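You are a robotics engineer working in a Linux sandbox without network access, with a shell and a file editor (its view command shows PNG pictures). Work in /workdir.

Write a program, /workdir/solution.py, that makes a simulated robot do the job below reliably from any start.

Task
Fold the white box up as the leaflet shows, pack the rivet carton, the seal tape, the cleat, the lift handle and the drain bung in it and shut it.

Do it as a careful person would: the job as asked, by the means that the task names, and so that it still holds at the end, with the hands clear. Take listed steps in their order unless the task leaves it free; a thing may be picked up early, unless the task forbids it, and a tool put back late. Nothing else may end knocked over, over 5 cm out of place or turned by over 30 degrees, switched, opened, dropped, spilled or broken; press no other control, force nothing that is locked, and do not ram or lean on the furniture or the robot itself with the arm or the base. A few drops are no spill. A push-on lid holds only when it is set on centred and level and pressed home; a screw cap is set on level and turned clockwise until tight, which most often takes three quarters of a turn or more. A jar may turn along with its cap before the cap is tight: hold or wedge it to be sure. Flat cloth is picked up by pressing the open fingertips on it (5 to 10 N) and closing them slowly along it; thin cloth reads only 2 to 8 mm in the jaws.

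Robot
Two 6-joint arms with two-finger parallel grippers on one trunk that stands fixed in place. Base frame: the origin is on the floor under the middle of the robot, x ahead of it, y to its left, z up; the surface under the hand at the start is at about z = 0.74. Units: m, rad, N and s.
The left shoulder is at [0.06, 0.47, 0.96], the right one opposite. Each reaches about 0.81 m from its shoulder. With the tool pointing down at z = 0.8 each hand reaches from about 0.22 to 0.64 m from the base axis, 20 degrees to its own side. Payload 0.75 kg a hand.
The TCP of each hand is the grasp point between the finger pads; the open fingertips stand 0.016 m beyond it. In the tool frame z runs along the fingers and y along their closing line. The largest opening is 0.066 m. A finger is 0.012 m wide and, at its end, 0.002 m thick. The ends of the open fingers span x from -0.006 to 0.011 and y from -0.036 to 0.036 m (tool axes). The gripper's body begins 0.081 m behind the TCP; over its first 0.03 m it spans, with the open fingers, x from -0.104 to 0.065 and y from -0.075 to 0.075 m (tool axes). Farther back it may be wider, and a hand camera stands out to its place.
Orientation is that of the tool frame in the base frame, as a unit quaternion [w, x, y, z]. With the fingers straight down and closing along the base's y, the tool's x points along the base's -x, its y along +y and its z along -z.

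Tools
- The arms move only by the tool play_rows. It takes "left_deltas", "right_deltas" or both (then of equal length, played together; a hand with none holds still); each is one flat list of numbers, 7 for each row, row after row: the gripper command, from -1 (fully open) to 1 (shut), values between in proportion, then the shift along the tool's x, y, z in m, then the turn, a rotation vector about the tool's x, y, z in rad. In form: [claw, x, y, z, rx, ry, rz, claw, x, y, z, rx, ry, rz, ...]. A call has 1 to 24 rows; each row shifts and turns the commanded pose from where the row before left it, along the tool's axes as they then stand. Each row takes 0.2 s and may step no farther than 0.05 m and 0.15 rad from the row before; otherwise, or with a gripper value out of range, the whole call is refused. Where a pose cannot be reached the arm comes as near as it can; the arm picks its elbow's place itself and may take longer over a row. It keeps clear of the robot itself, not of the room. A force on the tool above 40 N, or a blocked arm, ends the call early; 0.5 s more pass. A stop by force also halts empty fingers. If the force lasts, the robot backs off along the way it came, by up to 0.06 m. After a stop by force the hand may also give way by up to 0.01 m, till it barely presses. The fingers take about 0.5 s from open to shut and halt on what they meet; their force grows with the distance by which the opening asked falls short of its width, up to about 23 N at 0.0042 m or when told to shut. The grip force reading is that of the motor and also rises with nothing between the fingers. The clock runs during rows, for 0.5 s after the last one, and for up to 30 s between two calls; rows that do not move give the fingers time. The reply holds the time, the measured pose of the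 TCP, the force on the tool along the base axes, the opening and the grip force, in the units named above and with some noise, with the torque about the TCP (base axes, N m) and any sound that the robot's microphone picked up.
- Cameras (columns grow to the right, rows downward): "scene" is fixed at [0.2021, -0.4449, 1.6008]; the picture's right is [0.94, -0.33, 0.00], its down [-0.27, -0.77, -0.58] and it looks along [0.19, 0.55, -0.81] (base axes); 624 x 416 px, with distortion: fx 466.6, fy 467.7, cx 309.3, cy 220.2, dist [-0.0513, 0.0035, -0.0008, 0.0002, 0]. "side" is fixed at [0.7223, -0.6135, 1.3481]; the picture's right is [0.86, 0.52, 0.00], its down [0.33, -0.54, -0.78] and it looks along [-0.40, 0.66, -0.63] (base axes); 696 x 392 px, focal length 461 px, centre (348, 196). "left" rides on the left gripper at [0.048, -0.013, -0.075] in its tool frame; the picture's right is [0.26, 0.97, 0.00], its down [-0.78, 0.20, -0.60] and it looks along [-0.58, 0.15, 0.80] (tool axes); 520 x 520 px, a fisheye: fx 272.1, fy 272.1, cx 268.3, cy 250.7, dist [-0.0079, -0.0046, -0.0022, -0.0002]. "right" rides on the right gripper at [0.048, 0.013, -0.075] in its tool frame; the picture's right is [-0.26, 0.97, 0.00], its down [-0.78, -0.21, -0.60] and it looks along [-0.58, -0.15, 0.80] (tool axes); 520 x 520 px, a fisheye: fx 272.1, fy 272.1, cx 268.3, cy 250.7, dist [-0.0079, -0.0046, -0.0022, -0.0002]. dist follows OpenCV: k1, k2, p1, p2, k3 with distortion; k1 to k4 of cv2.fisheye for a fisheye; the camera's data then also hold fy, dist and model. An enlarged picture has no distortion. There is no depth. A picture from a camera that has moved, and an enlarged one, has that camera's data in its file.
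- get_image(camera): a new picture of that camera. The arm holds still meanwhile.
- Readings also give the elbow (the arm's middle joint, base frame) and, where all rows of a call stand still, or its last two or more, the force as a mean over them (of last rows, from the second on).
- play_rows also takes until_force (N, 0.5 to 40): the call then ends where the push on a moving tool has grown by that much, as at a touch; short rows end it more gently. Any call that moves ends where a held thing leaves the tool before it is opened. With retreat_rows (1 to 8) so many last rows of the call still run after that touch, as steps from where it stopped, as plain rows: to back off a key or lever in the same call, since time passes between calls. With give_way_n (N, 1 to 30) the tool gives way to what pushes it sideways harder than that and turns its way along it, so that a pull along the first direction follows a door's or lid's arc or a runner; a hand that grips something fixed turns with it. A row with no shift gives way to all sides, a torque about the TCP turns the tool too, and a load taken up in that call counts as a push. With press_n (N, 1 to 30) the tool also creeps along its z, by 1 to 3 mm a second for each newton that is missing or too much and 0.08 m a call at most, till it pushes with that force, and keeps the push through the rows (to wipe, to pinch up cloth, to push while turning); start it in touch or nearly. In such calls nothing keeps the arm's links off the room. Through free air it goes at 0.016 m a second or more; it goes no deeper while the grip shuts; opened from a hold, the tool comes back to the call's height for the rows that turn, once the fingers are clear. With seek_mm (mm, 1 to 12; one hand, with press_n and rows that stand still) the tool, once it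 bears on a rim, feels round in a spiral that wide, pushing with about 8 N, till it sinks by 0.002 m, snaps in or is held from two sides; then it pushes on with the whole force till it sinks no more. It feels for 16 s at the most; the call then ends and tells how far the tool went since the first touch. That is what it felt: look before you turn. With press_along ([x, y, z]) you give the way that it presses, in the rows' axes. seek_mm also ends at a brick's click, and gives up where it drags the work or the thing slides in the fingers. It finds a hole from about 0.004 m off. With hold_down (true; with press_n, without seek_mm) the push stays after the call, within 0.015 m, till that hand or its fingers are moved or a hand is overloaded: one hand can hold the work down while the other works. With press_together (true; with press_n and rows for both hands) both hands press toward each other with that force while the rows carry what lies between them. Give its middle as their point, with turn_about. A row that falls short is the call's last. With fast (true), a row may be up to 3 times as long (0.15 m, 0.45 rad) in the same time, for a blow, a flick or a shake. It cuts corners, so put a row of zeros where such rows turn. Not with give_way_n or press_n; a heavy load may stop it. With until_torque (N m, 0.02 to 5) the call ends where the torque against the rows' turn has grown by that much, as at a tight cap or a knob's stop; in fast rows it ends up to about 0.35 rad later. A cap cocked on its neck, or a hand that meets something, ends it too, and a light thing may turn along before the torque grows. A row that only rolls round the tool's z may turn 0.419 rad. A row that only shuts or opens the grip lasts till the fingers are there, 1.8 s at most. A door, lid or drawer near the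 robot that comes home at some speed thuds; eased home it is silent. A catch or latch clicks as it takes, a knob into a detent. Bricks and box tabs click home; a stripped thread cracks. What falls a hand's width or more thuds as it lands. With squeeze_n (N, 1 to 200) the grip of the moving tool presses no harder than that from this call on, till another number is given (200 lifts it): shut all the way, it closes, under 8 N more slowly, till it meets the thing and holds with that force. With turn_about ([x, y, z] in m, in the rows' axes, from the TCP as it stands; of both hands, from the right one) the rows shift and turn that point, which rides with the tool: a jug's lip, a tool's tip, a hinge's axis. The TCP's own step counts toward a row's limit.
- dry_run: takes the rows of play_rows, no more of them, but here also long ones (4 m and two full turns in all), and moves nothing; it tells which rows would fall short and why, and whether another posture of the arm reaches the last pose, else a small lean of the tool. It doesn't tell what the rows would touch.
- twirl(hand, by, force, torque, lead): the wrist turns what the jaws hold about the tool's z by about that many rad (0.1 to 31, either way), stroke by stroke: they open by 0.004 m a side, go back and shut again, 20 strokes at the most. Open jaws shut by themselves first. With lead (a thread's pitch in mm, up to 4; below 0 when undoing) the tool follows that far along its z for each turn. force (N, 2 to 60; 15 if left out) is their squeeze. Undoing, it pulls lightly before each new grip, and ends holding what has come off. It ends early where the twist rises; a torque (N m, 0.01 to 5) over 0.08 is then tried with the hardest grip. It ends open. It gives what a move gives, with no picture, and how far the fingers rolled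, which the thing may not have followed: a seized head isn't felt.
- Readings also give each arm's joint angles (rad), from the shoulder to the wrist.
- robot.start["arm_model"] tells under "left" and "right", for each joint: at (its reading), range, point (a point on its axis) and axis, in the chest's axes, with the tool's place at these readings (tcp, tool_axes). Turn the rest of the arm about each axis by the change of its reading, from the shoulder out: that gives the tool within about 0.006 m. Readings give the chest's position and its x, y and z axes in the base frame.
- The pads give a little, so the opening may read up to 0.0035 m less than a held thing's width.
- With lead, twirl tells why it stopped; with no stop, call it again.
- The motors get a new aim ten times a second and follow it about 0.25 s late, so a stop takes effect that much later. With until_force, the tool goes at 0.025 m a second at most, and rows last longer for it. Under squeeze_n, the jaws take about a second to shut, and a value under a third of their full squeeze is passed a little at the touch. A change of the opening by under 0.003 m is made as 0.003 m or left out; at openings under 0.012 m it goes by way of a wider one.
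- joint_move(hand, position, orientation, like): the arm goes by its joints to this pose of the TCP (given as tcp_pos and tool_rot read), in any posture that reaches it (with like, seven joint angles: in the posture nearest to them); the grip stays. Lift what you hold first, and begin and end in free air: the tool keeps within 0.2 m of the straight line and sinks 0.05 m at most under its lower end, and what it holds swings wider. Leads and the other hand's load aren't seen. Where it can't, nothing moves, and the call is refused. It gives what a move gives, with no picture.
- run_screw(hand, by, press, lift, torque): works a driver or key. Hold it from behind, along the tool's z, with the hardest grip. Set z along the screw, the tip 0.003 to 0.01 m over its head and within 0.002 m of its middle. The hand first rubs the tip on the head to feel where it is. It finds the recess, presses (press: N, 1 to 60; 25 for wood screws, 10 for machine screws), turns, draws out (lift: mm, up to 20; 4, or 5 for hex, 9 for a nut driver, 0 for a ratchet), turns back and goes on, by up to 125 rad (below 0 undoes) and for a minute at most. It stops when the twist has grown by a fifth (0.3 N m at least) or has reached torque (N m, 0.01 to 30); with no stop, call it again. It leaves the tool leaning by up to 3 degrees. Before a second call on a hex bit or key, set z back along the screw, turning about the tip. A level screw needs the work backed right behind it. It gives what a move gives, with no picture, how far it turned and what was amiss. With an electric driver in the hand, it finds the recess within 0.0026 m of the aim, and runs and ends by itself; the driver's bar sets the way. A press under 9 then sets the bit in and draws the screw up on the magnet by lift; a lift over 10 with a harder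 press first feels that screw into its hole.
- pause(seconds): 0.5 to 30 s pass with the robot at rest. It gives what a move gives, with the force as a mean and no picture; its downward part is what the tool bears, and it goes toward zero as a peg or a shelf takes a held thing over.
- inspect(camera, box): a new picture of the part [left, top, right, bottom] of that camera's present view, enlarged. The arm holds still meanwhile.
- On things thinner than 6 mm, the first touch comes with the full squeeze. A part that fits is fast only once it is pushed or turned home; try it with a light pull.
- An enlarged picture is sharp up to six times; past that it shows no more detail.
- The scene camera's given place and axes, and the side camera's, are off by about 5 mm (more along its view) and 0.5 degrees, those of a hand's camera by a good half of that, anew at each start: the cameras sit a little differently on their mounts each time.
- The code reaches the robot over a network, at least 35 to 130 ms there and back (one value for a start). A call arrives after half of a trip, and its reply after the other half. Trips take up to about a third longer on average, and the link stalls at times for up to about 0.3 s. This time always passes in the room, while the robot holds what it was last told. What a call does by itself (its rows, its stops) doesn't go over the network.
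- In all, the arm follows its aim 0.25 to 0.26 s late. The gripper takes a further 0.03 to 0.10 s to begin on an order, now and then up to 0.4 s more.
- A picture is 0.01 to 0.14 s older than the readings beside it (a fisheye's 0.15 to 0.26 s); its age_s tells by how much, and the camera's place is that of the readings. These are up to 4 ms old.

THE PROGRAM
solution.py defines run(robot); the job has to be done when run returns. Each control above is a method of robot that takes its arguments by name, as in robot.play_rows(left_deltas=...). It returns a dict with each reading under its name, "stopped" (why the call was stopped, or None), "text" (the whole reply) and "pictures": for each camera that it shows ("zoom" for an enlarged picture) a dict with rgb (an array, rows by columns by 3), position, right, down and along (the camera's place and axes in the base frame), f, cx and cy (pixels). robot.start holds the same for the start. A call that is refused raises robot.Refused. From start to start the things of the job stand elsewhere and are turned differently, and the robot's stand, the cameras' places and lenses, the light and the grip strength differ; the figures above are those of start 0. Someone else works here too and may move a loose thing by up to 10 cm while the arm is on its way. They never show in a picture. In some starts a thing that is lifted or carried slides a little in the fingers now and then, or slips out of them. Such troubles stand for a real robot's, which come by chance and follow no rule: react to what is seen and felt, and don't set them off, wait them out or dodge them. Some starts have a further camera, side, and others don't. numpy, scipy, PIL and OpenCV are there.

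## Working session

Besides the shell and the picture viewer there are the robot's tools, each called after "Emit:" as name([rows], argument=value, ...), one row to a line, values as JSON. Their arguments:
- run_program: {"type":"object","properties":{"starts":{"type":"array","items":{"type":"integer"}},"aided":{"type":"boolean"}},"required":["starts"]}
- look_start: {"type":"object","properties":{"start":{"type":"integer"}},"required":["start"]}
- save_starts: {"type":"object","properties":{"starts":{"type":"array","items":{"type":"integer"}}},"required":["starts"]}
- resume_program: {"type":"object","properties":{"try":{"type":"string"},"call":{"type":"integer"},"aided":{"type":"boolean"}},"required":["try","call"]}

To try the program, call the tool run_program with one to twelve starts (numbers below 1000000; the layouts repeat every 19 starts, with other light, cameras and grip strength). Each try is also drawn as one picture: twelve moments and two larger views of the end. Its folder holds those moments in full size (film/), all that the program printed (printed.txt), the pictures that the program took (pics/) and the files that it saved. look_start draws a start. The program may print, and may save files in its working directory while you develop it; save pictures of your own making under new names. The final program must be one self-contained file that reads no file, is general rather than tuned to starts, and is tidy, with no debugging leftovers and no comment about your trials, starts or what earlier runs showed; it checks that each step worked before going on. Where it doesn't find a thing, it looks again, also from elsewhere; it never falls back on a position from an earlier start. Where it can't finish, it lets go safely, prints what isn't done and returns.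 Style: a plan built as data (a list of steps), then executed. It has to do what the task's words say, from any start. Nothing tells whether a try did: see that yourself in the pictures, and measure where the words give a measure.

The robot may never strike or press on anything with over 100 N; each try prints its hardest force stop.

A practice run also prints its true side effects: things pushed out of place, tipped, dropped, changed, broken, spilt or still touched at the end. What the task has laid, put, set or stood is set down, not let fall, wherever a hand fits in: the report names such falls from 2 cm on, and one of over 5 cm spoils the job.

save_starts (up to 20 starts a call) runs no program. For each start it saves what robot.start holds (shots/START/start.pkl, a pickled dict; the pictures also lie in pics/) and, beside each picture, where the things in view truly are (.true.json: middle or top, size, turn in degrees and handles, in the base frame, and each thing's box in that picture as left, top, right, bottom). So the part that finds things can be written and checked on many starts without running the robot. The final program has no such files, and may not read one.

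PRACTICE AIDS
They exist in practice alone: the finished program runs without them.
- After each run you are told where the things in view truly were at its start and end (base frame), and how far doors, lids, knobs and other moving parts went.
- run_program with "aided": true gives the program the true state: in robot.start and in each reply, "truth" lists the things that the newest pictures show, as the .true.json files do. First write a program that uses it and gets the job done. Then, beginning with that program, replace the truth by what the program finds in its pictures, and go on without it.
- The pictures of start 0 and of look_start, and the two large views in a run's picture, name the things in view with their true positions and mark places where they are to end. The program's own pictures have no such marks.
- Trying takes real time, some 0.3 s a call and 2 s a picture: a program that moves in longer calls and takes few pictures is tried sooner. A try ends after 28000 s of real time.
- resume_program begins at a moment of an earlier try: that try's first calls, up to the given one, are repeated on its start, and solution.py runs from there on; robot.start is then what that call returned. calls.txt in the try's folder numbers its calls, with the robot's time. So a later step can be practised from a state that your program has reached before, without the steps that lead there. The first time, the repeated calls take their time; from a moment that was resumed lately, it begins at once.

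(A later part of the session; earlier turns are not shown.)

```bash
cd /workdir && cat > /tmp/g.py <<'E'
import pickle,glob,numpy as np,re
for d in sorted(glob.glob('runs/094*')+glob.glob('runs/088*')+glob.glob('runs/079*')):
    L=pickle.load(open(d+'/log.pkl','rb')); last={}; out=[]
    snaps=[(int(a),b) for a,b in re.findall(r'== snap (\d+) (.*) t=',open(d+'/out.txt').read())]
    for e in L:
        for t in e.get('truth') or []:
            if not t['name'].startswith('white') and 'centre' in t:
                c=np.array(t['centre'])
                step=next(b for a,b in snaps if a>=e['n'])
                if t['name'] in last and np.linalg.norm(c-last[t['name']][1])>0.004 and c[2]<0.7515+0.01*(t['name'] not in 'rivet carton seal tape cleat lift handle drain bung'): out.append(f"{t['name']} {last[t['name']][0]}-{e['n']} ({step}) {(last[t['name']][1][:2]*1000).astype(int)}>{(c[:2]*1000).astype(int)}")
                last[t['name']]=e['n'],c
    if out: print(d[5:],'; '.join(out)[:420])
E
python3 /tmp/g.py; bash dev/f.sh things grips; grep -n "^THINGS" -A8 dev/things.py | cut -c1-200
```

```text
079_start112 lamp rocker 2-2 (find the blank and the things) [ 320 -386]>[ 320 -442]; lamp rocker 2-2 (find the blank and the things) [ 320 -442]>[ 320 -330]; lamp rocker 2-3 (find the blank and the things) [ 320 -330]>[ 320 -386]; lamp rocker 3-3 (find the blank and the things) [ 320 -386]>[ 320 -442]; lamp rocker 3-3 (find the blank and the things) [ 320 -442]>[ 320 -330]; lamp rocker 3-5 (find the blank and the things) [ 320 -
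079_start132 lamp rocker 2-2 (find the blank and the things) [ 370 -386]>[ 370 -442]; lamp rocker 2-2 (find the blank and the things) [ 370 -442]>[ 370 -330]; lamp rocker 2-3 (find the blank and the things) [ 370 -330]>[ 370 -386]; lamp rocker 3-3 (find the blank and the things) [ 370 -386]>[ 370 -442]; lamp rocker 3-3 (find the blank and the things) [ 370 -442]>[ 370 -330]; lamp rocker 3-18 (find the blank and the things) [ 370 
079_start2 lamp rocker 2-2 (find the blank and the things) [ 370 -386]>[ 370 -442]; lamp rocker 2-2 (find the blank and the things) [ 370 -442]>[ 370 -330]; lamp rocker 2-3 (find the blank and the things) [ 370 -330]>[ 370 -386]; lamp rocker 3-3 (find the blank and the things) [ 370 -386]>[ 370 -442]; lamp rocker 3-3 (find the blank and the things) [ 370 -442]>[ 370 -330]; lamp rocker 20-20 (find the blank and the things) [ 370
079_start28 lamp rocker 2-2 (find the blank and the things) [ 320 -292]>[ 320 -236]; lamp rocker 2-3 (find the blank and the things) [ 320 -236]>[ 320 -292]; lamp rocker 3-3 (find the blank and the things) [ 320 -292]>[ 320 -236]; lamp rocker 3-18 (find the blank and the things) [ 320 -236]>[ 320 -292]; lamp rocker 18-21 (find the blank and the things) [ 320 -292]>[ 320 -180]; lamp rocker 21-21 (find the blank and the things) [ 
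079_start49 lamp rocker 2-2 (find the blank and the things) [ 370 -342]>[ 370 -286]; lamp rocker 2-2 (find the blank and the things) [ 370 -286]>[ 370 -230]; lamp rocker 2-3 (find the blank and the things) [ 370 -230]>[ 370 -342]; lamp rocker 3-3 (find the blank and the things) [ 370 -342]>[ 370 -286]; lamp rocker 3-3 (find the blank and the things) [ 370 -286]>[ 370 -230]; lamp rocker 3-17 (find the blank and the things) [ 370 
079_start70 lamp rocker 2-2 (find the blank and the things) [ 320 -380]>[ 320 -436]; lamp rocker 2-2 (find the blank and the things) [ 320 -436]>[ 320 -492]; lamp rocker 2-3 (find the blank and the things) [ 320 -492]>[ 320 -380]; lamp rocker 3-3 (find the blank and the things) [ 320 -380]>[ 320 -436]; lamp rocker 3-3 (find the blank and the things) [ 320 -436]>[ 320 -492]; lamp rocker 3-18 (find the blank and the things) [ 320 
079_start90 lamp rocker 2-2 (find the blank and the things) [ 420 -342]>[ 420 -286]; lamp rocker 2-2 (find the blank and the things) [ 420 -286]>[ 420 -230]; lamp rocker 2-3 (find the blank and the things) [ 420 -230]>[ 420 -342]; lamp rocker 3-3 (find the blank and the things) [ 420 -342]>[ 420 -286]; lamp rocker 3-3 (find the blank and the things) [ 420 -286]>[ 420 -230]; lamp rocker 3-17 (find the blank and the things) [ 420 
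088_start209 lamp rocker 2-2 (find the blank and the things) [ 370 -386]>[ 370 -442]; lamp rocker 2-2 (find the blank and the things) [ 370 -442]>[ 370 -330]; lamp rocker 2-3 (find the blank and the things) [ 370 -330]>[ 370 -386]; lamp rocker 3-3 (find the blank and the things) [ 370 -386]>[ 370 -442]; lamp rocker 3-3 (find the blank and the things) [ 370 -442]>[ 370 -330]; lamp rocker 3-18 (find the blank and the things) [ 370 
088_start213 lamp rocker 2-2 (find the blank and the things) [ 370 -342]>[ 370 -286]; lamp rocker 2-2 (find the blank and the things) [ 370 -286]>[ 370 -230]; lamp rocker 2-3 (find the blank and the things) [ 370 -230]>[ 370 -342]; lamp rocker 3-3 (find the blank and the things) [ 370 -342]>[ 370 -286]; lamp rocker 3-3 (find the blank and the things) [ 370 -286]>[ 370 -230]; lamp rocker 20-20 (find the blank and the things) [ 370
088_start214 lamp rocker 2-2 (find the blank and the things) [ 420 -380]>[ 420 -436]; lamp rocker 2-2 (find the blank and the things) [ 420 -436]>[ 420 -492]; lamp rocker 2-3 (find the blank and the things) [ 420 -492]>[ 420 -380]; lamp rocker 3-3 (find the blank and the things) [ 420 -380]>[ 420 -436]; lamp rocker 3-3 (find the blank and the things) [ 420 -436]>[ 420 -492]; lamp rocker 3-20 (find the blank and the things) [ 420 
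088_start216 lamp rocker 2-2 (find the blank and the things) [ 370 -386]>[ 370 -442]; lamp rocker 2-2 (find the blank and the things) [ 370 -442]>[ 370 -330]; lamp rocker 2-3 (find the blank and the things) [ 370 -330]>[ 370 -386]; lamp rocker 3-3 (find the blank and the things) [ 370 -386]>[ 370 -442]; lamp rocker 3-3 (find the blank and the things) [ 370 -442]>[ 370 -330]; lamp rocker 21-32 (find the blank and the things) [ 370
088_start218 lamp rocker 2-2 (find the blank and the things) [ 320 -292]>[ 320 -236]; lamp rocker 2-3 (find the blank and the things) [ 320 -236]>[ 320 -292]; lamp rocker 3-3 (find the blank and the things) [ 320 -292]>[ 320 -236]; lamp rocker 3-18 (find the blank and the things) [ 320 -236]>[ 320 -292]; lamp rocker 18-21 (find the blank and the things) [ 320 -292]>[ 320 -180]; lamp rocker 21-21 (find the blank and the things) [ 
088_start220 lamp rocker 2-2 (find the blank and the things) [ 370 -342]>[ 370 -286]; lamp rocker 2-2 (find the blank and the things) [ 370 -286]>[ 370 -230]; lamp rocker 2-3 (find the blank and the things) [ 370 -230]>[ 370 -342]; lamp rocker 3-3 (find the blank and the things) [ 370 -342]>[ 370 -286]; lamp rocker 3-3 (find the blank and the things) [ 370 -286]>[ 370 -230]; lamp rocker 3-17 (find the blank and the things) [ 370 
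088_start221 lamp rocker 2-2 (find the blank and the things) [ 370 -386]>[ 370 -442]; lamp rocker 2-2 (find the blank and the things) [ 370 -442]>[ 370 -330]; lamp rocker 2-3 (find the blank and the things) [ 370 -330]>[ 370 -386]; lamp rocker 3-3 (find the blank and the things) [ 370 -386]>[ 370 -442]; lamp rocker 3-3 (find the blank and the things) [ 370 -442]>[ 370 -330]; lamp rocker 3-17 (find the blank and the things) [ 370 
088_start226 lamp rocker 2-2 (find the blank and the things) [ 320 -386]>[ 320 -442]; lamp rocker 2-2 (find the blank and the things) [ 320 -442]>[ 320 -330]; lamp rocker 2-3 (find the blank and the things) [ 320 -330]>[ 320 -386]; lamp rocker 3-3 (find the blank and the things) [ 320 -386]>[ 320 -442]; lamp rocker 3-3 (find the blank and the things) [ 320 -442]>[ 320 -330]; lamp rocker 3-5 (find the blank and the things) [ 320 -
088_start227 lamp rocker 2-2 (find the blank and the things) [ 370 -386]>[ 370 -442]; lamp rocker 2-2 (find the blank and the things) [ 370 -442]>[ 370 -330]; lamp rocker 2-3 (find the blank and the things) [ 370 -330]>[ 370 -386]; lamp rocker 3-3 (find the blank and the things) [ 370 -386]>[ 370 -442]; lamp rocker 3-3 (find the blank and the things) [ 370 -442]>[ 370 -330]; lamp rocker 32-32 (find the blank and the things) [ 370
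094_start229 lamp rocker 2-2 (find the blank and the things) [ 370 -386]>[ 370 -442]; lamp rocker 2-2 (find the blank and the things) [ 370 -442]>[ 370 -330]; lamp rocker 2-3 (find the blank and the things) [ 370 -330]>[ 370 -386]; lamp rocker 3-3 (find the blank and the things) [ 370 -386]>[ 370 -442]; lamp rocker 3-3 (find the blank and the things) [ 370 -442]>[ 370 -330]; lamp rocker 3-18 (find the blank and the things) [ 370 
094_start230 lamp rocker 2-2 (find the blank and the things) [ 370 -386]>[ 370 -442]; lamp rocker 2-2 (find the blank and the things) [ 370 -442]>[ 370 -330]; lamp rocker 2-3 (find the blank and the things) [ 370 -330]>[ 370 -386]; lamp rocker 3-3 (find the blank and the things) [ 370 -386]>[ 370 -442]; lamp rocker 3-3 (find the blank and the things) [ 370 -442]>[ 370 -330]; lamp rocker 20-20 (find the blank and the things) [ 370
094_start231 lamp rocker 2-2 (find the blank and the things) [ 320 -392]>[ 320 -336]; lamp rocker 2-2 (find the blank and the things) [ 320 -336]>[ 320 -280]; lamp rocker 2-3 (find the blank and the things) [ 320 -280]>[ 320 -392]; lamp rocker 3-3 (find the blank and the things) [ 320 -392]>[ 320 -336]; lamp rocker 3-3 (find the blank and the things) [ 320 -336]>[ 320 -280]; lamp rocker 3-18 (find the blank and the things) [ 320 
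094_start234 lamp rocker 2-2 (find the blank and the things) [ 370 -430]>[ 370 -486]; lamp rocker 2-2 (find the blank and the things) [ 370 -486]>[ 370 -542]; lamp rocker 2-3 (find the blank and the things) [ 370 -542]>[ 370 -430]; lamp rocker 3-3 (find the blank and the things) [ 370 -430]>[ 370 -486]; lamp rocker 3-3 (find the blank and the things) [ 370 -486]>[ 370 -542]; lamp rocker 3-20 (find the blank and the things) [ 370 
094_start236 lamp rocker 2-2 (find the blank and the things) [ 370 -380]>[ 370 -436]; lamp rocker 2-2 (find the blank and the things) [ 370 -436]>[ 370 -492]; lamp rocker 2-3 (find the blank and the things) [ 370 -492]>[ 370 -380]; lamp rocker 3-3 (find the blank and the things) [ 370 -380]>[ 370 -436]; lamp rocker 3-3 (find the blank and the things) [ 370 -436]>[ 370 -492]; lamp rocker 3-20 (find the blank and the things) [ 370 
094_start238 lamp rocker 2-2 (find the blank and the things) [ 370 -386]>[ 370 -442]; lamp rocker 2-2 (find the blank and the things) [ 370 -442]>[ 370 -330]; lamp rocker 2-3 (find the blank and the things) [ 370 -330]>[ 370 -386]; lamp rocker 3-3 (find the blank and the things) [ 370 -386]>[ 370 -442]; lamp rocker 3-3 (find the blank and the things) [ 370 -442]>[ 370 -330]; lamp rocker 3-18 (find the blank and the things) [ 370 
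094_start241 lamp rocker 2-2 (find the blank and the things) [ 320 -380]>[ 320 -436]; lamp rocker 2-2 (find the blank and the things) [ 320 -436]>[ 320 -492]; lamp rocker 2-3 (find the blank and the things) [ 320 -492]>[ 320 -380]; lamp rocker 3-3 (find the blank and the things) [ 320 -380]>[ 320 -436]; lamp rocker 3-3 (find the blank and the things) [ 320 -436]>[ 320 -492]; lamp rocker 3-18 (find the blank and the things) [ 320 
094_start242 lamp rocker 2-2 (find the blank and the things) [ 420 -342]>[ 420 -286]; lamp rocker 2-2 (find the blank and the things) [ 420 -286]>[ 420 -230]; lamp rocker 2-3 (find the blank and the things) [ 420 -230]>[ 420 -342]; lamp rocker 3-3 (find the blank and the things) [ 420 -342]>[ 420 -286]; lamp rocker 3-3 (find the blank and the things) [ 420 -286]>[ 420 -230]; lamp rocker 3-17 (find the blank and the things) [ 420 
094_start243 lamp rocker 2-2 (find the blank and the things) [ 320 -392]>[ 320 -336]; lamp rocker 2-2 (find the blank and the things) [ 320 -336]>[ 320 -280]; lamp rocker 2-3 (find the blank and the things) [ 320 -280]>[ 320 -392]; lamp rocker 3-3 (find the blank and the things) [ 320 -392]>[ 320 -336]; lamp rocker 3-3 (find the blank and the things) [ 320 -336]>[ 320 -280]; lamp rocker 3-18 (find the blank and the things) [ 320 
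094_start244 lamp rocker 2-2 (find the blank and the things) [ 370 -386]>[ 370 -442]; lamp rocker 2-2 (find the blank and the things) [ 370 -442]>[ 370 -330]; lamp rocker 2-3 (find the blank and the things) [ 370 -330]>[ 370 -386]; lamp rocker 3-3 (find the blank and the things) [ 370 -386]>[ 370 -442]; lamp rocker 3-3 (find the blank and the things) [ 370 -442]>[ 370 -330]; lamp rocker 20-20 (find the blank and the things) [ 370
    def grips(self):
        """The ways (turn, lean, skew) to take it, the plainest first. A long thing swings into line in skew jaws."""
        long = self.size[0] > 0.06
        turns = range(0, 360, 15 if self.round else 180 if long else 90)
        ways = itertools.product(turns, range(-56, 57, 8), (-50, -25, 0, 25, 50) if long else [0])
        return sorted(ways, key=lambda way: abs(way[1]) + 2 * abs(way[2]) + 2000 * self.width(way[0]))
122:THINGS = [
123-    ("rivet carton", (56, 38, 20), [("blue", 11, 0, 60, 41), ("cool", 11, -15, 30, 41), ("cool", 11, 15, 30, 41)],
124-     (0, 12, 38), (29, 0), 7),
125-    ("seal tape", (50, 50, 19), [(*part, way) for part in (("grey", 14, 19, 12), ("core", 19, 0, 18))
126-                                 for way in ((1, 0), (0, 1), (-1, 0), (0, -1))], (0, 12, 50), (-24, -23), 12),
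127-    ("cleat", (86, 18, 19), [("dark", 14, x, 28, 12) for x in (-29, 0, 29)], (0, 15, 12), (-63, 0), 20),
128-    ("lift handle", (94, 22, 22), [("steel", 18, -18, 36, 7), ("steel", 18, 18, 36, 7),
129-                                   ("steel", 2, -40, 13, 21), ("steel", 2, 40, 13, 21)], (0, 18, 8), (67, 0), 20),
130-    ("drain bung", (54, 38, 20), [("red", 10, -14, 24, 20), ("brass", 9, 23, 7, 36), ("brass", 9, 10, 20, 5)],
```

```bash
cd /workdir && sed -i "s/if not t\['name'\].startswith('white')/if not t['name'].startswith(('white','lamp','cube'))/; s/ ({step})/ ({step[:22]})/; s/\[:420\]/[:200]/" /tmp/g.py && cp /tmp/g.py dev/moved.py && python3 dev/moved.py | head -20
```

```text
079_start132 lift handle 472-486 (pack the lift handle) [ 431 -117]>[401 -71]
079_start2 cleat 471-482 (pack the cleat) [576 -63]>[575 -78]
079_start28 lift handle 404-412 (bring the tray near th) [477  65]>[481  65]; drain bung 404-412 (bring the tray near th) [353  27]>[354  23]; lift handle 445-456 (pack the cleat) [481  65]>[487  67]; cleat 460-4
079_start49 lift handle 62-70 (fold the far side up) [269  52]>[259  51]; lift handle 79-86 (fold the far side up) [259  51]>[256  35]; cleat 400-409 (bring the tray near th) [489 -26]>[479 -80]; rivet carton 414
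079_start70 rivet carton 466-478 (pack the rivet carton) [ 335 -312]>[ 373 -246]
079_start90 seal tape 104-109 (fold the near side up) [500   9]>[509  -1]; rivet carton 433-451 (pack the rivet carton) [640  89]>[573 123]; cleat 506-523 (pack the cleat) [401 -61]>[399 -56]; lift handle 544-559
088_start213 seal tape 434-442 (pack the seal tape) [550 -33]>[601  32]; seal tape 445-457 (pack the seal tape) [601  32]>[568  71]; lift handle 500-514 (pack the lift handle) [ 537 -129]>[424 -27]
088_start218 lift handle 124-130 (fold the near side up) [476  68]>[480  66]; rivet carton 555-569 (pack the rivet carton) [ 364 -120]>[ 352 -124]; cleat 633-646 (pack the cleat) [623  73]>[591 100]
088_start220 lift handle 51-61 (fold the far side up) [269  52]>[261  52]; lift handle 70-77 (fold the far side up) [261  52]>[257  51]; seal tape 429-443 (pack the seal tape) [622 -70]>[440  -5]; cleat 457-471 (p
088_start226 seal tape 382-391 (pack the seal tape) [ 504 -235]>[ 566 -227]; lift handle 427-435 (pack the lift handle) [417 -62]>[435 -74]; lift handle 437-452 (pack the lift handle) [435 -74]>[395 -75]
088_start227 lift handle 519-534 (pack the lift handle) [ 431 -117]>[404 -69]
094_start229 lift handle 442-455 (pack the lift handle) [513 -61]>[524 -51]
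094_start230 cleat 466-479 (pack the cleat) [576 -63]>[552 -75]
094_start231 voltmeter 411-429 (pack the seal tape) [ 405 -295]>[ 403 -300]
094_start236 cleat 459-474 (pack the cleat) [ 635 -118]>[ 656 -170]
094_start238 rivet carton 428-439 (pack the rivet carton) [ 633 -126]>[ 592 -142]
094_start241 cleat 465-480 (pack the cleat) [541 -30]>[523 -23]
094_start242 seal tape 106-117 (fold the near side up) [500   9]>[506   6]; rivet carton 435-438 (end) [640  89]>[694  72]
094_start243 cleat 443-454 (pack the cleat) [583 -77]>[576 -74]; lift handle 471-484 (pack the lift handle) [ 279 -141]>[ 303 -127]
094_start244 rivet carton 432-447 (pack the rivet carton) [ 636 -178]>[ 622 -199]; lift handle 503-516 (pack the lift handle) [607 -90]>[ 576 -101]
```

```bash
cd /workdir && cat > /tmp/g.py <<'E'
exec(open('/workdir/dev/load.py').read())
j,L=load('094_start242')
th=j.things['rivet carton']; print(th.t[:3,3], np.degrees(np.arctan2(th.t[1,0],th.t[0,0])))
for turn in (90,270):
  for tilt in (-72,-64,-56,-48,-40,40,48,56,64,72):
    g=grasp(th,th.t,turn,tilt)
    r=j.rig.rooms(left=g)
    if r['left joints']>-0.1: print(turn,tilt,{k[5:]:round(v*1000) for k,v in r.items()}, round(1000*joint_room(j.rig.joints_for('left',g.but(UP*CARRY)))), j.rig.joints_for('left',g).round(2))
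P=Packer(j.rig,j.box,th); print([(round(r*1000),w) for r,w in P.takes(P.ways,th.t)[:4]])
E
python3 /tmp/g.py; cat dev/body.py | sed -n '1,127p' | grep -v '^\s*$' | sed -n '/^class Ground/,/^def [a-z_]*(/p'; bash dev/f.sh body joint_room rooms; grep -n "^CARRY\|^LIMITS\|^RANGE" dev/*.py
```

```text
[0.68 0.09 0.74] 70.0
90 40 {'joints': -20, 'deck': 71, 'table': 24, 'things': -16} -19 [ 0.56  1.44  0.24 -0.12  0.85 -2.78]
90 48 {'joints': -7, 'deck': 79, 'table': 2, 'things': -20} 3 [ 0.57  1.26  0.67 -0.36  0.48 -2.54]
90 56 {'joints': -5, 'deck': 79, 'table': -20, 'things': -26} 6 [ 0.58  1.23  0.83 -0.94  0.3  -1.96]
90 64 {'joints': -6, 'deck': 79, 'table': -40, 'things': -28} 5 [ 0.58  1.24  0.9  -1.86  0.3  -1.03]
90 72 {'joints': -9, 'deck': 79, 'table': -60, 'things': -31} 4 [ 0.59  1.28  0.91 -2.32  0.43 -0.58]
270 -72 {'joints': -8, 'deck': 79, 'table': -22, 'things': -30} 5 [ 0.59  1.28  0.91 -2.3   0.42  2.54]
270 -64 {'joints': -6, 'deck': 79, 'table': -10, 'things': -28} 5 [ 0.58  1.23  0.89 -1.8   0.3   2.05]
270 -56 {'joints': -5, 'deck': 79, 'table': 2, 'things': -26} 6 [ 0.58  1.23  0.8  -0.86  0.31  1.1 ]
270 -48 {'joints': -8, 'deck': 79, 'table': 17, 'things': -19} 2 [ 0.57  1.28  0.61 -0.32  0.51  0.57]
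270 -40 {'joints': -24, 'deck': 72, 'table': 33, 'things': -14} -19 [ 0.56  1.43  0.24 -0.12  0.85  0.35]
[(-1005, ('left', (90, 56, 0))), (-1005, ('left', (270, -56, 0))), (-1007, ('left', (90, 48, 0))), (-1008, ('left', (270, -48, 0)))]
class Ground:
    """How high things stand on the table, cell by cell."""
    CENTRE, HALF, CELL = np.array([0.45, 0.05]), 0.7, 0.005
    def __init__(self):
        self.fixed = np.zeros(self.grid.shape[:2], np.float32)
        self.height, self.free = self.fixed, self.fixed + 1
    @property
    def grid(self):
        return table_grid(self.CENTRE, self.HALF, self.CELL, TABLE)
    def under(self, thing, margin):
        return (np.abs((self.grid - thing.t[:3, 3]) @ thing.t[:3, :3]) < thing.size / 2 + margin).all(-1)
    def survey(self, overhead, box, things):
        """Note what else stands on the table. What is wide counts as rising away from the robot, like a leaflet's stand."""
        grid = self.grid
        flat = ((grid - box.t[:3, 3]) @ box.t[:3, :2]).reshape(-1, 2)
        blank = np.any([in_polygon(flat, poly) for poly in OUTLINES], 0).reshape(grid.shape[:2])
        free = (overhead.share("wood", grid, 1.0) > 0.45) | ndimage.binary_dilation(blank, iterations=4)
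        x, y = grid[0, :, 0], grid[:, 0, 1]
        off_table = np.cumsum((y > box.t[1, 3]) & (free[:, (x > 0.26) & (x < 0.44)].mean(1) < 0.6)) > 0
        free |= ndimage.binary_dilation(off_table, iterations=3)[:, None] | (x < 0.25)
        for thing in things:
            free |= self.under(thing, 0.01)
        wide = ndimage.binary_opening(~free, np.ones((13, 13)))
        self.fixed = np.where(wide, np.minimum(1.4 * self.CELL * np.cumsum(wide, 1), 0.27),
                              0.038 * ndimage.binary_opening(~free & ~wide, np.ones((3, 3)))).astype(np.float32)
        self.mark(things)
    def mark(self, things):
        height = np.max([self.fixed] + [np.float32(thing.size[2]) * self.under(thing, 0) for thing in things], 0)
        outside, nearest = ndimage.distance_transform_edt(height == 0, return_indices=True)
        self.free = np.float32(self.CELL * np.where(height == 0, outside - 0.5, 0.5 - ndimage.distance_transform_edt(height)))
        self.height = height[tuple(nearest)]
    def room(self, balls):
        cells = (balls[:, :2] - self.CENTRE + self.HALF) / self.CELL
        beside, above = sample(self.free, cells, 1.0), balls[:, 2] - TABLE - sample(self.height, cells)
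        return (np.maximum(beside, 0.6 * above) - balls[:, 3]).min()
TOUCHING = {"arm": -0.014, "deck": -0.010, "table": -0.002}
def rooms(ground, arms):
def joint_room(q):
    """How far (scaled to m) the joints are from their ends, from a stretched elbow and from a straight wrist."""
    return 0.06 * min((q - LIMITS[:, 0]).min() - 0.08, (LIMITS[:, 1] - q).min() - 0.08, q[2] - 0.55, q[4] - 0.2)
def rooms(ground, arms):
    """The spare room (m) of each kind for arms given as joints and opening."""
    balls = {h: body(h, *arms[h]) for h in arms}
    out = {"the other arm": apart(*balls.values()) - 0.016} if len(arms) > 1 else {}
    for h, b in balls.items():
        out.update({h + " joints": joint_room(arms[h][0]), h + " deck": off_deck(b) - 0.012,
                    h + " table": b[2 * len(FINGER):, 2].min() - TABLE + 0.0, h + " things": ground.room(b) - 0.003})
    return out
dev/base.py:71:LIMITS = np.array([[-3.05, 3.05], [-1.81, 1.22], [0.035, 2.95], [-3.05, 3.05], [-1.83, 2.199], [-3.05, 3.05]])
dev/moves.py:5:CARRY = 0.085
```

```bash
cd /workdir && cat > /tmp/e.py <<'E'
exec(open('/workdir/dev/ed.py').read())
put('moves','''
def grasp(thing, t, turn, tilt, skew=0, short=0):
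    """The open jaws round a thing that lies at t; they are turned on it, lean along their faces and stop short of its middle."""
    r = rz(np.radians(turn + skew)) @ ry(np.radians(tilt)) @ DOWN
    goal = Goal([thing.grip[0], 0, 0.003], r, min(thing.width(turn) + 0.018 + 0.0007 * abs(skew), OPEN))
    depth = min((thing.grip[1] - resting(goal, 0).p[2]) / -r[2, 2], 0.015 if thing.fell else 0.012)
    spot = [thing.grip[0], 0, thing.grip[1]] + depth * r[:, 2] + short * np.sign(tilt) * level(turn)
    return goal.but(p=t[:3, :3] @ spot + t[:3, 3], r=t[:3, :3] @ r)
''')
ed('moves','return pin(box, u, -70, tilt, -90, force, 40, 0)','return pin(box, u, -73.5, tilt, -90, force, 40, 0)')
ed('packing','''        require(direct and direct[0][0] > -0.02, f"no hand can get at the {self.thing.name}")
        return *direct[0][1], self.into_box[direct[0][1]]
''','''        if direct and direct[0][0] > -0.02:
            return *direct[0][1], self.into_box[direct[0][1]]
        return self.fetch()

    def fetch(self):
        """A grip on the near end of a far thing, and a place to draw it to."""
        thing, options = self.thing, []
        for (hand, grip), share in itertools.product(self.ways, (0.05, 0.3, 0.5)):
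            if abs(grip[1]) >= 32:
                grip = *grip, share * min(thing.width(grip[0] + 90), 0.04 if thing.round else 0.06)
                room = self.rig.rooms(**{hand: grasp(thing, thing.t, *grip)})
                options.append((min(room[hand + " joints"] + 0.007, room[hand + " table"] + 0.003, room[hand + " deck"],
                                    0.2 * room[hand + " things"] + 0.007, 0.005) - 0.002 * share, hand, grip))
        room, hand, grip = max(options)
        require(room > -0.001, f"no hand can get at the {thing.name}")
        pull = unit((SHOULDER[hand] - thing.t[:3, 3]) * [1, 1, 0])
        return hand, grip, pose(thing.t[:3, 3] + 0.06 * pull, thing.t[:3, :3])
''')
ed('job','''        take, drop = grasp(thing, thing.t, *grip), grasp(thing, place, *grip[:2]).but(gap=0)
''','''        take, drop = grasp(thing, thing.t, *grip), grasp(thing, place, *grip[:2], 0, *grip[3:]).but(gap=0)
        lift = UP * (0.001 if grip[3:] else CARRY)
''','''for path in ([take.but(UP * CARRY, gap=0)], rig.way(hand, take.but(UP * CARRY), drop.but(UP * CARRY))):''',
'''for path in ([take.but(lift, gap=0)], rig.way(hand, take.but(lift), drop.but(lift))):''')
E
python3 /tmp/e.py; grep -n "SHOULDER" dev/base.py | head -3; bash dev/f.sh things width align; bash dev/f.sh job sight seek_thing look_at; bash dev/f.sh body off_deck; W=140 bash dev/p.sh 094_start231 386 | head -6; python3 dev/tips.py 094_start231 393 394
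```

```text
    def width(self, turn):
        return self.size[0] if turn % 180 == 90 else self.grip[2]
    def align(self, t):
        """Of the turns in which it looks the same, take the one nearest to t; tells whether it lies about there."""
        turns = np.radians(np.arange(0, 360, 1 if self.round else 360 if self.grip[0] else 180))
        self.t = max((self.t @ pose((0, 0, 0), rz(a)) for a in turns), key=lambda option: option[:3, 0] @ t[:3, 0])
        return np.linalg.norm(difference(self.t, t) * [1, 1, 1, 0, 0, 0.08]) < 0.01
    def sight(self, thing, hand, near):
        score, t = thing.find(Overhead([self.rig.look(hand)]), near, 0.12)
        thing.t = t if score > thing.sure else None
        note_thing(thing, score, t)
        return score > thing.sure
    def seek_thing(self, thing, near=None):
        """Look for a thing where it should be, then all over the table; tells whether it was seen."""
        if near is not None and self.look_at(thing, near):
            return True
        views = []
        for h in HANDS:
            self.park()
            views += self.tour(h, OVER_TABLE[h])
        self.note_things(Overhead(views))
        return thing.t is not None and self.look_at(thing, thing.t[:3, 3])
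    def look_at(self, thing, near):
        (hand, goal), = self.rig.roomiest({h: look_down(h, near, tilt)} for tilt in (0, 20, 40) for h in HANDS[::-1]).items()
        self.go_alone(hand, goal)
        return self.sight(thing, hand, near)
def off_deck(balls):
    d = np.column_stack([balls[:, 0] - DECK_FRONT, np.maximum(DECK_BOTTOM - balls[:, 2], balls[:, 2] - DECK_TOP)])
    return (np.linalg.norm(np.maximum(d, 0), axis=1) + np.minimum(d.max(1), 0) - balls[:, 3]).min()
seen 388 406/631 back~41 flap~65 off[-1 1]-0 flap=65
== 389 fold the flap
place -40 > 4 [330. 74. 0.] ['10 right joints@0', '19 right joints@0', '6 right deck@0', '4 right joints@0', '10 right joints@0']
?? call 395 (-10, 'left deck', 0) ready_tray>make_room>drag>let_go
TROUBLE 394 bring the tray near the things - no room (left deck) ['ready_tray', 'make_room', 'drag', 'let_go']
pic 395 off[1 0]0 tilt 1
393 [270.  98. 762.] F[0. 2. 4.] [ 268. -404. 1026.] F[3. 2. 1.]
394 [229.  60. 765.] F[-2.  6.  1.] [ 268. -404. 1026.] F[3. 2. 2.]
```

```bash
cd /workdir && cat > /tmp/g.py <<'E'
exec(open('/workdir/dev/load.py').read())
j,L=load('094_start231',389)
b=j.box.put(0.330,0.074,0); print(b['far'],b['near'])
for s in (-1,1):
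  for tilt in (0,20):
    for bb in (j.box,b):
      g=side_grip(bb,s,tilt); print(s,tilt,(g.p*1000).round(),[{k[5:]:round(v*1000) for k,v in j.rig.rooms(left=x).items() if v<0.005} for x in (g,backed(g,0.05))], j.rig.joints_for('left',g).round(1))
E
python3 /tmp/g.py; bash dev/f.sh moves side_grip; grep -n "0.47" dev/base.py dev/body.py dev/moves.py | cut -c1-170
```

```text
89.99999999659839 89.99999999700916
-1 0 [270.  97. 764.] [{}, {}] [ 1.1  0.5  1.8 -0.   0.8  2.6]
-1 0 [228.  59. 764.] [{}, {}] [ 1.2  0.6  1.7 -0.   0.8  2.8]
-1 20 [270.  97. 764.] [{'deck': 4}, {}] [1.  0.4 2.1 0.5 0.4 2.1]
-1 20 [228.  59. 764.] [{'deck': -2}, {}] [1.1 0.5 2.  0.4 0.4 2.3]
1 0 [473.  97. 764.] [{}, {}] [ 0.7  0.9  1.  -0.   1.2  2.3]
1 0 [432.  59. 764.] [{}, {}] [ 0.8  0.9  1.1 -0.   1.2  2.4]
1 20 [473.  97. 764.] [{}, {}] [0.6 0.8 1.4 0.4 0.8 2. ]
1 20 [432.  59. 764.] [{}, {}] [0.7 0.8 1.4 0.3 0.7 2.1]
def side_grip(box, s, tilt=0):
    return at(box, (101.5 * s, -15, 24), lean(tilt, -90), -90, 0)
dev/base.py:75:    return np.array([0.06, 0.47 * SIDE[hand], 0.96])
```

```bash
cd /workdir && sed -n 74p dev/base.py; cat > /tmp/e.py <<'E'
exec(open('/workdir/dev/ed.py').read())
put('job','''
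    def drag(self, way, sides):
        """Move the box by one of its upright sides."""
        self.park("right")
        paths = ([side_grip(box, s, tilt).but(gap=0.034) for box in way] for tilt in (0, 20) for s in sides)
        path = self.rig.roomiest({"left": [backed(p[0], 0.05)] + p + [backed(p[-1], 0.05)]} for p in paths)["left"]
        self.go("left", path[0])
        self.take("left", path[1].but(gap=0), 0.034)
        self.rig.move(left=[g.but(UP * 0.001, gap=0) for g in path[1:-1]])
        self.box = way[-1]
        self.let_go("left", 0.034, 0.09)
        self.watch("left", shift=0.025)
''')
ed('packing','SHOULDER[hand]','shoulder(hand)')
E
python3 /tmp/e.py; python3 dev/mk.py all 094_start242 436;  cat > /tmp/g.py <<'E'
exec(open('/workdir/dev/load.py').read())
j,L=load('094_start242')
th=j.things['rivet carton']; j.rig.ground.mark(j.loose_things(but=th))
for p in ((.681,.086),(.694,.072),(.705,.06)):
  for yaw in (67,22,-23,112):
    th.t=pose([*p,.74],rz(np.radians(yaw)))
    try: h,g,t=Packer(j.rig,j.box,th).plan(); print(p,yaw,h,g,{k.split()[1]:round(v*1000) for k,v in j.rig.rooms(**{h:grasp(th,th.t,*g)}).items()})
    except Trouble as e: print(p,yaw,e)
E
python3 /tmp/g.py
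```

```text
def shoulder(hand):
(0.681, 0.086) 67 left (270, -48, 0, np.float64(0.019)) {'joints': -1, 'deck': 79, 'table': 17, 'things': -18}
(0.681, 0.086) 22 no hand can get at the rivet carton
(0.681, 0.086) -23 left (180, 40, 0, np.float64(0.028)) {'joints': -1, 'deck': 79, 'table': 24, 'things': -11}
(0.681, 0.086) 112 no hand can get at the rivet carton
(0.694, 0.072) 67 left (270, -56, 0, np.float64(0.019)) {'joints': -5, 'deck': 79, 'table': 2, 'things': -20}
(0.694, 0.072) 22 no hand can get at the rivet carton
(0.694, 0.072) -23 left (180, 48, 0, np.float64(0.028)) {'joints': -4, 'deck': 79, 'table': 2, 'things': -12}
(0.694, 0.072) 112 no hand can get at the rivet carton
(0.705, 0.06) 67 no hand can get at the rivet carton
(0.705, 0.06) 22 no hand can get at the rivet carton
(0.705, 0.06) -23 no hand can get at the rivet carton
(0.705, 0.06) 112 no hand can get at the rivet carton
```

```bash
cd /workdir && cat > /tmp/e.py <<'E'
exec(open('/workdir/dev/ed.py').read())
put('packing','''
    def fetch(self):
        """A grip on the near end of a far thing, and a place to draw it to."""
        thing, options = self.thing, []
        for (hand, (turn, tilt, _)), skew, share in itertools.product(self.ways, (-28, -14, 0, 14, 28), (0.05, 0.3, 0.5)):
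            if abs(tilt) >= 32 and (not skew or thing.width(turn) < 0.04):
                grip = turn, tilt, skew, share * min(thing.width(turn + 90), 0.04 if thing.round else 0.06)
                room = self.rig.rooms(**{hand: grasp(thing, thing.t, *grip)})
                room = min(room[hand + " joints"] + 0.008, room[hand + " table"] + 0.003, room[hand + " deck"],
                           0.2 * room[hand + " things"] + 0.007, 0.006)
                options.append((room - 0.002 * share - 0.00003 * abs(skew), hand, grip))
        room, hand, grip = max(options)
        require(room > -0.002, f"no hand can get at the {thing.name}")
        pull = unit((shoulder(hand) - thing.t[:3, 3]) * [1, 1, 0])
        return hand, grip, pose(thing.t[:3, 3] + 0.06 * pull, thing.t[:3, :3])
''')
ed('job','return bool(0.4 * width < rig.gap(hand) < width + 0.012)','return bool(0.4 * width < rig.gap(hand) < width + (0.024 if drawn else 0.012))',
'lift = UP * (0.001 if grip[3:] else CARRY)','drawn = len(grip) > 3\n        lift = UP * (0.001 if drawn else CARRY)')
E
python3 /tmp/e.py; python3 dev/mk.py all 094_start242 436; python3 /tmp/g.py | cut -c1-80 | grep -c "no hand"
```

```text
4
```

Emit:
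resume_program(try="094_start242", call=436, aided=true)

```text
start 242: the program ran to its end; ended at 1139 s after 210 calls; force stops 0; side effects: none; picture: runs/095_start242/film.png
truly, at the start (base frame, m): white box middle [0.423, 0.274, 0.741], turned -19.0 degrees; rivet carton middle [0.64, 0.089, 0.75], turned 65.0 degrees; white box inside top [0.423, 0.276, 0.743], turned -19.0 degrees; seal tape middle [0.5, 0.009, 0.749], turned 42.0 degrees; cleat middle [0.401, -0.061, 0.749], turned -170.0 degrees; lift handle middle [0.431, -0.177, 0.75], turned 175.0 degrees; drain bung middle [0.538, -0.121, 0.75], turned -26.0 degrees; white box front wall middle [0.391, 0.178, 0.741], turned to -0.0 degrees (shut 90.0, open 0.0); white box wall top middle [0.382, 0.152, 0.741], turned to -0.0 degrees (shut 90.0, open 0.0); white box inner wall middle [0.373, 0.126, 0.741], turned to -0.0 degrees (shut 90.0, open 0.0); lamp rocker middle [0.42, -0.23, 0.759], turned -87.0 degrees; white box left front ear middle [0.271, 0.217, 0.741], turned to -0.0 degrees (shut 90.0, open 0.0); white box left side middle [0.303, 0.315, 0.741], turned to 0.0 degrees (shut 90.0, open 0.0); white box right front ear middle [0.51, 0.137, 0.741], turned to -0.0 degrees (shut 90.0, open 0.0); lamp rocker middle [0.42, -0.286, 0.759], turned -94.0 degrees; white box right side middle [0.542, 0.234, 0.741], turned to 0.0 degrees (shut 90.0, open 0.0)
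truly, at the end (base frame, m): white box middle [0.338, 0.107, 0.741], turned -6.0 degrees; rivet carton middle [0.366, 0.105, 0.753], turned 86.0 degrees; white box inside top [0.338, 0.109, 0.743], turned -6.0 degrees; seal tape middle [0.31, 0.082, 0.752], turned 160.0 degrees; cleat middle [0.275, 0.119, 0.752], turned 85.0 degrees; lift handle middle [0.405, 0.104, 0.753], turned -95.0 degrees; drain bung middle [0.323, 0.14, 0.753], turned 84.0 degrees; horn rocker middle [0.42, -0.398, 0.759], turned -92.0 degrees; lamp rocker middle [0.42, -0.342, 0.759], turned -88.0 degrees; lamp rocker middle [0.42, -0.286, 0.759], turned -94.0 degrees; lamp rocker middle [0.42, -0.23, 0.759], turned -87.0 degrees; main switch grip middle [0.505, -0.388, 0.756], turned -96.0 degrees; power outlet barrel middle [0.505, -0.32, 0.76], turned -90.0 degrees; white box left back ear middle [0.272, 0.188, 0.766], turned to 89.4 degrees (shut 90.0, open 0.0); white box back wall middle [0.346, 0.185, 0.766], turned to 87.5 degrees (shut 90.0, open 0.0); voltmeter middle [0.505, -0.245, 0.754], turned -86.0 degrees
truly, parts that move: white box front wall turns from 90 (shut) to 0 (open) degrees: -0 at the start, -2.7 to 90.6 on the way, 89.4 at the end; white box wall top turns from 90 (shut) to 0 (open) degrees: -0 at the start, -0.1 to 97.4 on the way, 89.4 at the end; white box inner wall turns from 90 (shut) to 0 (open) degrees: -0 at the start, -0 to 110.5 on the way, 89.7 at the end; white box left front ear turns from 90 (shut) to 0 (open) degrees: -0 at the start, -39.7 to 154.1 on the way, 89.6 at the end; white box left side turns from 90 (shut) to 0 (open) degrees: 0 at the start, 0 to 151.8 on the way, 90 at the end; white box right front ear turns from 90 (shut) to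 0 (open) degrees: -0 at the start, -23.3 to 153.4 on the way, 89.6 at the end; white box right side turns from 90 (shut) to 0 (open) degrees: 0 at the start, 0 to 146.6 on the way, 90 at the end; white box left back ear turns from 90 (shut) to 0 (open) degrees: 0 at the start, -40.1 to 154.5 on the way, 89.4 at the end
```

```bash
cd /workdir && W=130 bash dev/p.sh 095 | head -30; bash dev/t.sh 095
```

```text
plan left (180, -48, 0) False
thing 438 rivet carton 0.58 off[7 -12]-2 tilt 0
plan left (90, 48, 0, np.float64(0.019)) False
thing 441 rivet carton 0.85 off[-5 -4]-1 tilt 0
plan left (270, -56, 0, np.float64(0.019)) False
thing 444 rivet carton 0.59 off[7 -11]-1 tilt 0
plan left (90, 48, 0, np.float64(0.011399999999999999)) False
thing 447 rivet carton 0.88 off[-5 -5]-1 tilt 0
plan left (270, -56, 0, np.float64(0.019)) False
thing 450 rivet carton 0.59 off[5 -11]-1 tilt 0
plan left (270, -56, 0, np.float64(0.019)) False
?? call 451 (-2, 'left things', 3) pack>go_alone>go
thing 452 rivet carton 0.59 off[7 -11]0 tilt 0
?? call 453 (-17, 'left things', 0) pack>shift
?? call 454 (-17, 'left things', 0) pack>shift
?? call 455 (-17, 'left things', 0) pack>shift
?? call 456 (-22, 'left things', 0) pack>shift
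456 take | l [320. 43.6 7.9] e[-0.6 -2. 0.3] F[-4.3 1.6 4.5] g65.7
?? call 457 (-12, 'left things', 0) pack>shift
457 shut | l [322.8 51.2 6.9] e[2.2 5.6 -0.6] F[-4.2 2.2 3.6] g0.0
457 drop | l [322.8 51.2 6.9] e[2.2 5.6 -0.6] F[-4.2 2.2 3.6] g0.0
?? call 458 (-12, 'left things', 0) pack>shift
thing 460 rivet carton 0.61 off[5 -8]-1 tilt 0
plan left (270, -48, 0, np.float64(0.019)) False
thing 462 rivet carton 0.61 off[4 -11]0 tilt 0
?? call 463 (-14, 'left things', 0) pack>shift
?? call 464 (-14, 'left things', 0) pack>shift
?? call 465 (-23, 'left things', 0) pack>shift
465 take | l [323.5 46.7 7.9] e[1.4 0.3 0.8] F[-8.6 4.2 3.6] g65.9
?? call 466 (-13, 'left things', 0) pack>shift
# 095_start242 646 take the hands away t=1139.4
?? call 453 (-17, 'left things', 0) pack>shift
?? call 454 (-17, 'left things', 0) pack>shift
?? call 455 (-17, 'left things', 0) pack>shift
?? call 456 (-22, 'left things', 0) pack>shift
?? call 457 (-12, 'left things', 0) pack>shift
?? call 458 (-12, 'left things', 0) pack>shift
?? call 463 (-14, 'left things', 0) pack>shift
?? call 464 (-14, 'left things', 0) pack>shift
?? call 465 (-23, 'left things', 0) pack>shift
?? call 466 (-13, 'left things', 0) pack>shift
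?? call 467 (-13, 'left things', 0) pack>shift
?? call 468 (-14, 'left things', 1) pack>shift
?? call 472 (-17, 'left things', 0) pack>shift
TROUBLE 474 pack the rivet carton - the rivet carton could not be held ['pack']
?? call 492 (-12, 'left things', 0) pack>shift
?? call 493 (-11, 'left things', 0) pack>shift
?? call 494 (-11, 'left things', 0) pack>shift
```

```bash
cd /workdir && cat > /tmp/e.py <<'E'
exec(open('/workdir/dev/ed.py').read())
ed('job','hover = backed(grasp(thing, planned, *grip), 0.05, OPEN).but(UP * 0.04)','hover = backed(grasp(thing, planned, *grip), 0.05, OPEN).but(UP * np.interp(grip[1], [-56, -20], [0.11, 0.04]))')
E
python3 /tmp/e.py; python3 dev/mk.py all 094_start242 436; sed -i 's/^UNTIL, TRIES = 99/UNTIL, TRIES = 18/' solution.py; grep -h -A1 "plan " runs/09[45]*/out.txt runs/088*/out.txt | grep -v "^--" | paste - - | grep "thing" | sed -E 's/ +/ /g' | awk '{t=$4; gsub(",","",t); if (t+0<=-24) print}' | sed -E 's/np.float64//; s/tilt.*//; s/plan //' | cut -c1-90 | head -24
```

```text
 right (0, -24, 0) True	 thing 389 rivet carton 0.92 off[-7 -4]-1 
 right (0, -24, -25) False	 thing 442 lift handle 0.85 off[-4 -5]0 
 right (0, -24, 0) True	 thing 455 lift handle 0.92 off[-3 -3]0 
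 right (0, -24, 0) True	 thing 472 drain bung 0.74 off[-6 -1]-1 
 right (0, -24, 0) True	 thing 496 lift handle 0.87 off[-1 1]0 
 right (180, -32, 0) True	 thing 411 rivet carton 0.71 off[4 2]-1 
 right (0, -24, 0) True	 thing 468 lift handle 0.83 off[2 2]-1 
 right (180, -32, 25) False	 thing 459 cleat 0.88 off[3 2]0 
 right (180, -32, 0) True	 thing 474 cleat 0.91 off[4 0]0 
 right (0, -24, 0) True	 thing 493 lift handle 0.81 off[7 2]0 
 right (270, -40, 0) False	 thing 426 rivet carton 0.65 off[-9 -2]1 
 right (270, -40, 0) False	 thing 428 rivet carton 0.67 off[-8 -1]1 
 right (0, -24, 0) True	 thing 479 cleat 0.91 off[0 0]0 
 right (0, -24, 0) True	 thing 480 cleat 0.94 off[1 1]1 
 left (180, -48, 0) False	 thing 438 rivet carton 0.58 off[ 13 -14]-3 
 right (0, -24, 0) True	 thing 409 rivet carton 0.92 off[-1 0]0 
 right (0, -40, -50) False	 thing 443 cleat 0.63 off[1 0]2 
 right (0, -24, 0) True	 thing 454 cleat 0.93 off[-1 2]0 
 right (0, -24, 0) True	 thing 447 rivet carton 0.86 off[-5 -4]-1 
 right (180, -24, 0) True	 thing 516 lift handle 0.90 off[-2 -2]0 
 left (180, -48, 0) False	 thing 438 rivet carton 0.58 off[ 7 -12]-2 
 left (270, -56, 0, (0.019)) False	 thing 444 rivet carton 0.59 off[ 7 -11]-1 
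 left (270, -56, 0, (0.019)) False	 thing 450 rivet carton 0.59 off[ 5 -11]-1 
 left (270, -56, 0, (0.019)) False	 ?? call 451 (-2, 'left things', 3) pack>go_alone>go
```

Emit:
resume_program(try="094_start242", call=436, aided=true)

```text
start 242: the program ran to its end; ended at 881 s after 71 calls; force stops 0; side effects: none; picture: runs/096_start242/film.png
truly, at the start (base frame, m): white box middle [0.423, 0.274, 0.741], turned -19.0 degrees; rivet carton middle [0.64, 0.089, 0.75], turned 65.0 degrees; white box inside top [0.423, 0.276, 0.743], turned -19.0 degrees; seal tape middle [0.5, 0.009, 0.749], turned 42.0 degrees; cleat middle [0.401, -0.061, 0.749], turned -170.0 degrees; lift handle middle [0.431, -0.177, 0.75], turned 175.0 degrees; drain bung middle [0.538, -0.121, 0.75], turned -26.0 degrees; white box front wall middle [0.391, 0.178, 0.741], turned to -0.0 degrees (shut 90.0, open 0.0); white box wall top middle [0.382, 0.152, 0.741], turned to -0.0 degrees (shut 90.0, open 0.0); white box inner wall middle [0.373, 0.126, 0.741], turned to -0.0 degrees (shut 90.0, open 0.0); lamp rocker middle [0.42, -0.23, 0.759], turned -87.0 degrees; white box left front ear middle [0.271, 0.217, 0.741], turned to -0.0 degrees (shut 90.0, open 0.0); white box left side middle [0.303, 0.315, 0.741], turned to 0.0 degrees (shut 90.0, open 0.0); white box right front ear middle [0.51, 0.137, 0.741], turned to -0.0 degrees (shut 90.0, open 0.0); lamp rocker middle [0.42, -0.286, 0.759], turned -94.0 degrees; white box right side middle [0.542, 0.234, 0.741], turned to 0.0 degrees (shut 90.0, open 0.0)
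truly, at the end (base frame, m): white box middle [0.35, 0.097, 0.741], turned -11.0 degrees; rivet carton middle [0.694, 0.072, 0.75], turned 67.0 degrees; white box inside top [0.35, 0.099, 0.743], turned -11.0 degrees; seal tape middle [0.506, 0.006, 0.749], turned 46.0 degrees; cleat middle [0.401, -0.061, 0.749], turned -170.0 degrees; lift handle middle [0.431, -0.177, 0.75], turned 175.0 degrees; drain bung middle [0.538, -0.121, 0.75], turned -26.0 degrees; white box lid flap middle [0.393, 0.317, 0.879], turned to 65.5 degrees (shut 90.0, open 0.0); white box left lid wing middle [0.287, 0.276, 0.832], turned to 94.8 degrees (shut 90.0, open 0.0); white box lid middle [0.383, 0.266, 0.816], turned to -0.4 degrees (shut 90.0, open 0.0); white box right lid wing middle [0.475, 0.239, 0.832], turned to 94.6 degrees (shut 90.0, open 0.0); white box wall top middle [0.336, 0.025, 0.791], turned to 89.5 degrees (shut 90.0, open 0.0); lamp rocker middle [0.42, -0.23, 0.759], turned -87.0 degrees; white box front wall middle [0.335, 0.022, 0.766], turned to 89.4 degrees (shut 90.0, open 0.0); white box right front ear middle [0.407, 0.012, 0.766], turned to 89.6 degrees (shut 90.0, open 0.0); white box left back ear middle [0.292, 0.185, 0.766], turned to 86.1 degrees (shut 90.0, open 0.0)
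truly, parts that move: white box front wall turns from 90 (shut) to 0 (open) degrees: -0 at the start, -0 to 89.4 on the way, 89.4 at the end; white box wall top turns from 90 (shut) to 0 (open) degrees: -0 at the start, -0 to 89.5 on the way, 89.5 at the end; white box inner wall turns from 90 (shut) to 0 (open) degrees: -0 at the start, -0 to 89.6 on the way, 89.6 at the end; white box left front ear turns from 90 (shut) to 0 (open) degrees: -0 at the start, -0 to -0 on the way, -0 at the end; white box left side turns from 90 (shut) to 0 (open) degrees: 0 at the start, 0 to 90 on the way, 90 at the end; white box right front ear turns from 90 (shut) to 0 (open) degrees: -0 at the start, -0 to 89.6 on the way, 89.6 at the end; white box right side turns from 90 (shut) to 0 (open) degrees: 0 at the start, 0 to 90 on the way, 90 at the end; white box lid flap turns from 90 (shut) to 0 (open) degrees: 65.5 at the start, 65.5 to 65.5 on the way, 65.5 at the end
```

```bash
cd /workdir && W=110 bash dev/p.sh 096 | grep -v "??" | head -24
```

```text
plan left (180, -48, 0) False
thing 438 rivet carton 0.67 off[-10 -5]0 tilt 0
plan left (90, -40, 0) False
thing 440 rivet carton 0.74 off[-6 -5]3 tilt 0
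442 take | l [295.9 44.2 9.4] e[1.1 -0.6 2.8] F[-8.7 3. 3. ] g65.7
443 shut | l [297.2 45.1 8. ] e[2.4 0.4 1.4] F[-3.5 1.1 1.6] g0.0
443 drop | l [297.2 45.1 8. ] e[2.4 0.4 1.4] F[-3.5 1.1 1.6] g0.0
thing 447 rivet carton 0.58 off[1 9]82 tilt 0
plan left (180, -56, -14, np.float64(0.028)) False
thing 450 rivet carton 0.65 off[-15 -4]-1 tilt 0
plan left (90, -56, 0, np.float64(0.019)) False
thing 452 rivet carton 0.63 off[-14 -3]-3 tilt 0
!! call 456 ['left hand out of reach, approached as far as the arm can: row 2 (row 2: joint 2 at its end (1 is
TROUBLE 456 pack the rivet carton - a hand could not reach ['pack', 'shift']
pic 457 off[-1 -6]-0 back=38 far=90 fbe=86 fw=95
seen 467 626/1246 off[-2 -5]-0 flap=66 front=89 nbe=86 nw=95 top=90
TROUBLE 467 pack the rivet carton - no hand can get at the rivet carton ['pack']
pic 468 off[-2 -5]-0 ffe=90
seen 480 626/1247 off[-2 -5]-0
TROUBLE 480 pack the rivet carton - no hand can get at the rivet carton ['pack']
pic 481 off[-2 -5]-0
seen 493 626/1254 off[-2 -5]-0
TROUBLE 493 pack the rivet carton - no hand can get at the rivet carton ['pack']
pic 494 off[-2 -5]-0
```

```bash
cd /workdir && cat > /tmp/g.py <<'E'
exec(open('/workdir/dev/load.py').read())
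ims=[]
for run,n in (('096',438),('096',440),('096',447),('096',450),('096',452),('095',444)):
    j,L=load(run); e=L[n]; d=glob.glob(f'runs/{run}*')[0]
    im=cv2.imread(glob.glob(f'{d}/p{n}_*')[0])
    T=[t for t in e['truth'] if t['name']=='rivet carton'][0]
    P=np.array([[x,y,10] for x,y in ((28,19),(-28,19),(-28,-19),(28,-19))])/1000@rz(np.radians(T['yaw'])).T+T['centre']
    u=j.rig.lenses[e['name']].lens((P-e['t'][:3,3])@e['t'][:3,:3])
    c=u.mean(0).astype(int); im=cv2.copyMakeBorder(im,100,100,100,100,0)[c[1]:c[1]+200,c[0]:c[0]+200]
    im=cv2.resize(im,None,fx=2,fy=2); cv2.polylines(im,[((u-c+100)*2).astype(np.int32)],True,(0,0,255),1); ims.append(im)
    print(n,e['name'],(e['t'][:3,3]*1000).round(),e['q'].round(2))
cv2.imwrite('pics/a.png',cv2.vconcat([cv2.hconcat(ims[:3]),cv2.hconcat(ims[3:])]))
E
python3 /tmp/g.py; bash dev/f.sh things find score
```

```text
438 left [515. 115. 899.] [ 0.63  0.75  1.24 -0.44  0.45  0.7 ]
440 left [538. 133. 903.] [ 0.56  0.82  1.05 -0.1   0.64  0.31]
447 right [506. -29. 910.] [ 0.78  0.96  0.78 -0.03  0.65  0.01]
450 left [541. 123. 898.] [ 0.58  0.77  1.24 -0.36  0.23  0.52]
452 left [562. 120. 898.] [ 0.58  0.83  1.11 -0.58  0.34  0.79]
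444 left [551. 122. 827.] [ 0.58  0.92  1.19 -1.1   0.25  1.34]
    def find(self, overhead, centre, half):
        _, p, yaw = self.seek(overhead, centre, half, 0.002, np.radians(np.arange(0, 360, 6)))
        score, p, yaw = self.seek(overhead, p, 0.006, 0.001, yaw + np.radians(np.arange(-8, 9)))
        return score, pose(p, rz(yaw))Traceback (most recent call last):
  File "<stdin>", line 4, in <module>
AttributeError: 'NoneType' object has no attribute 'group'
```

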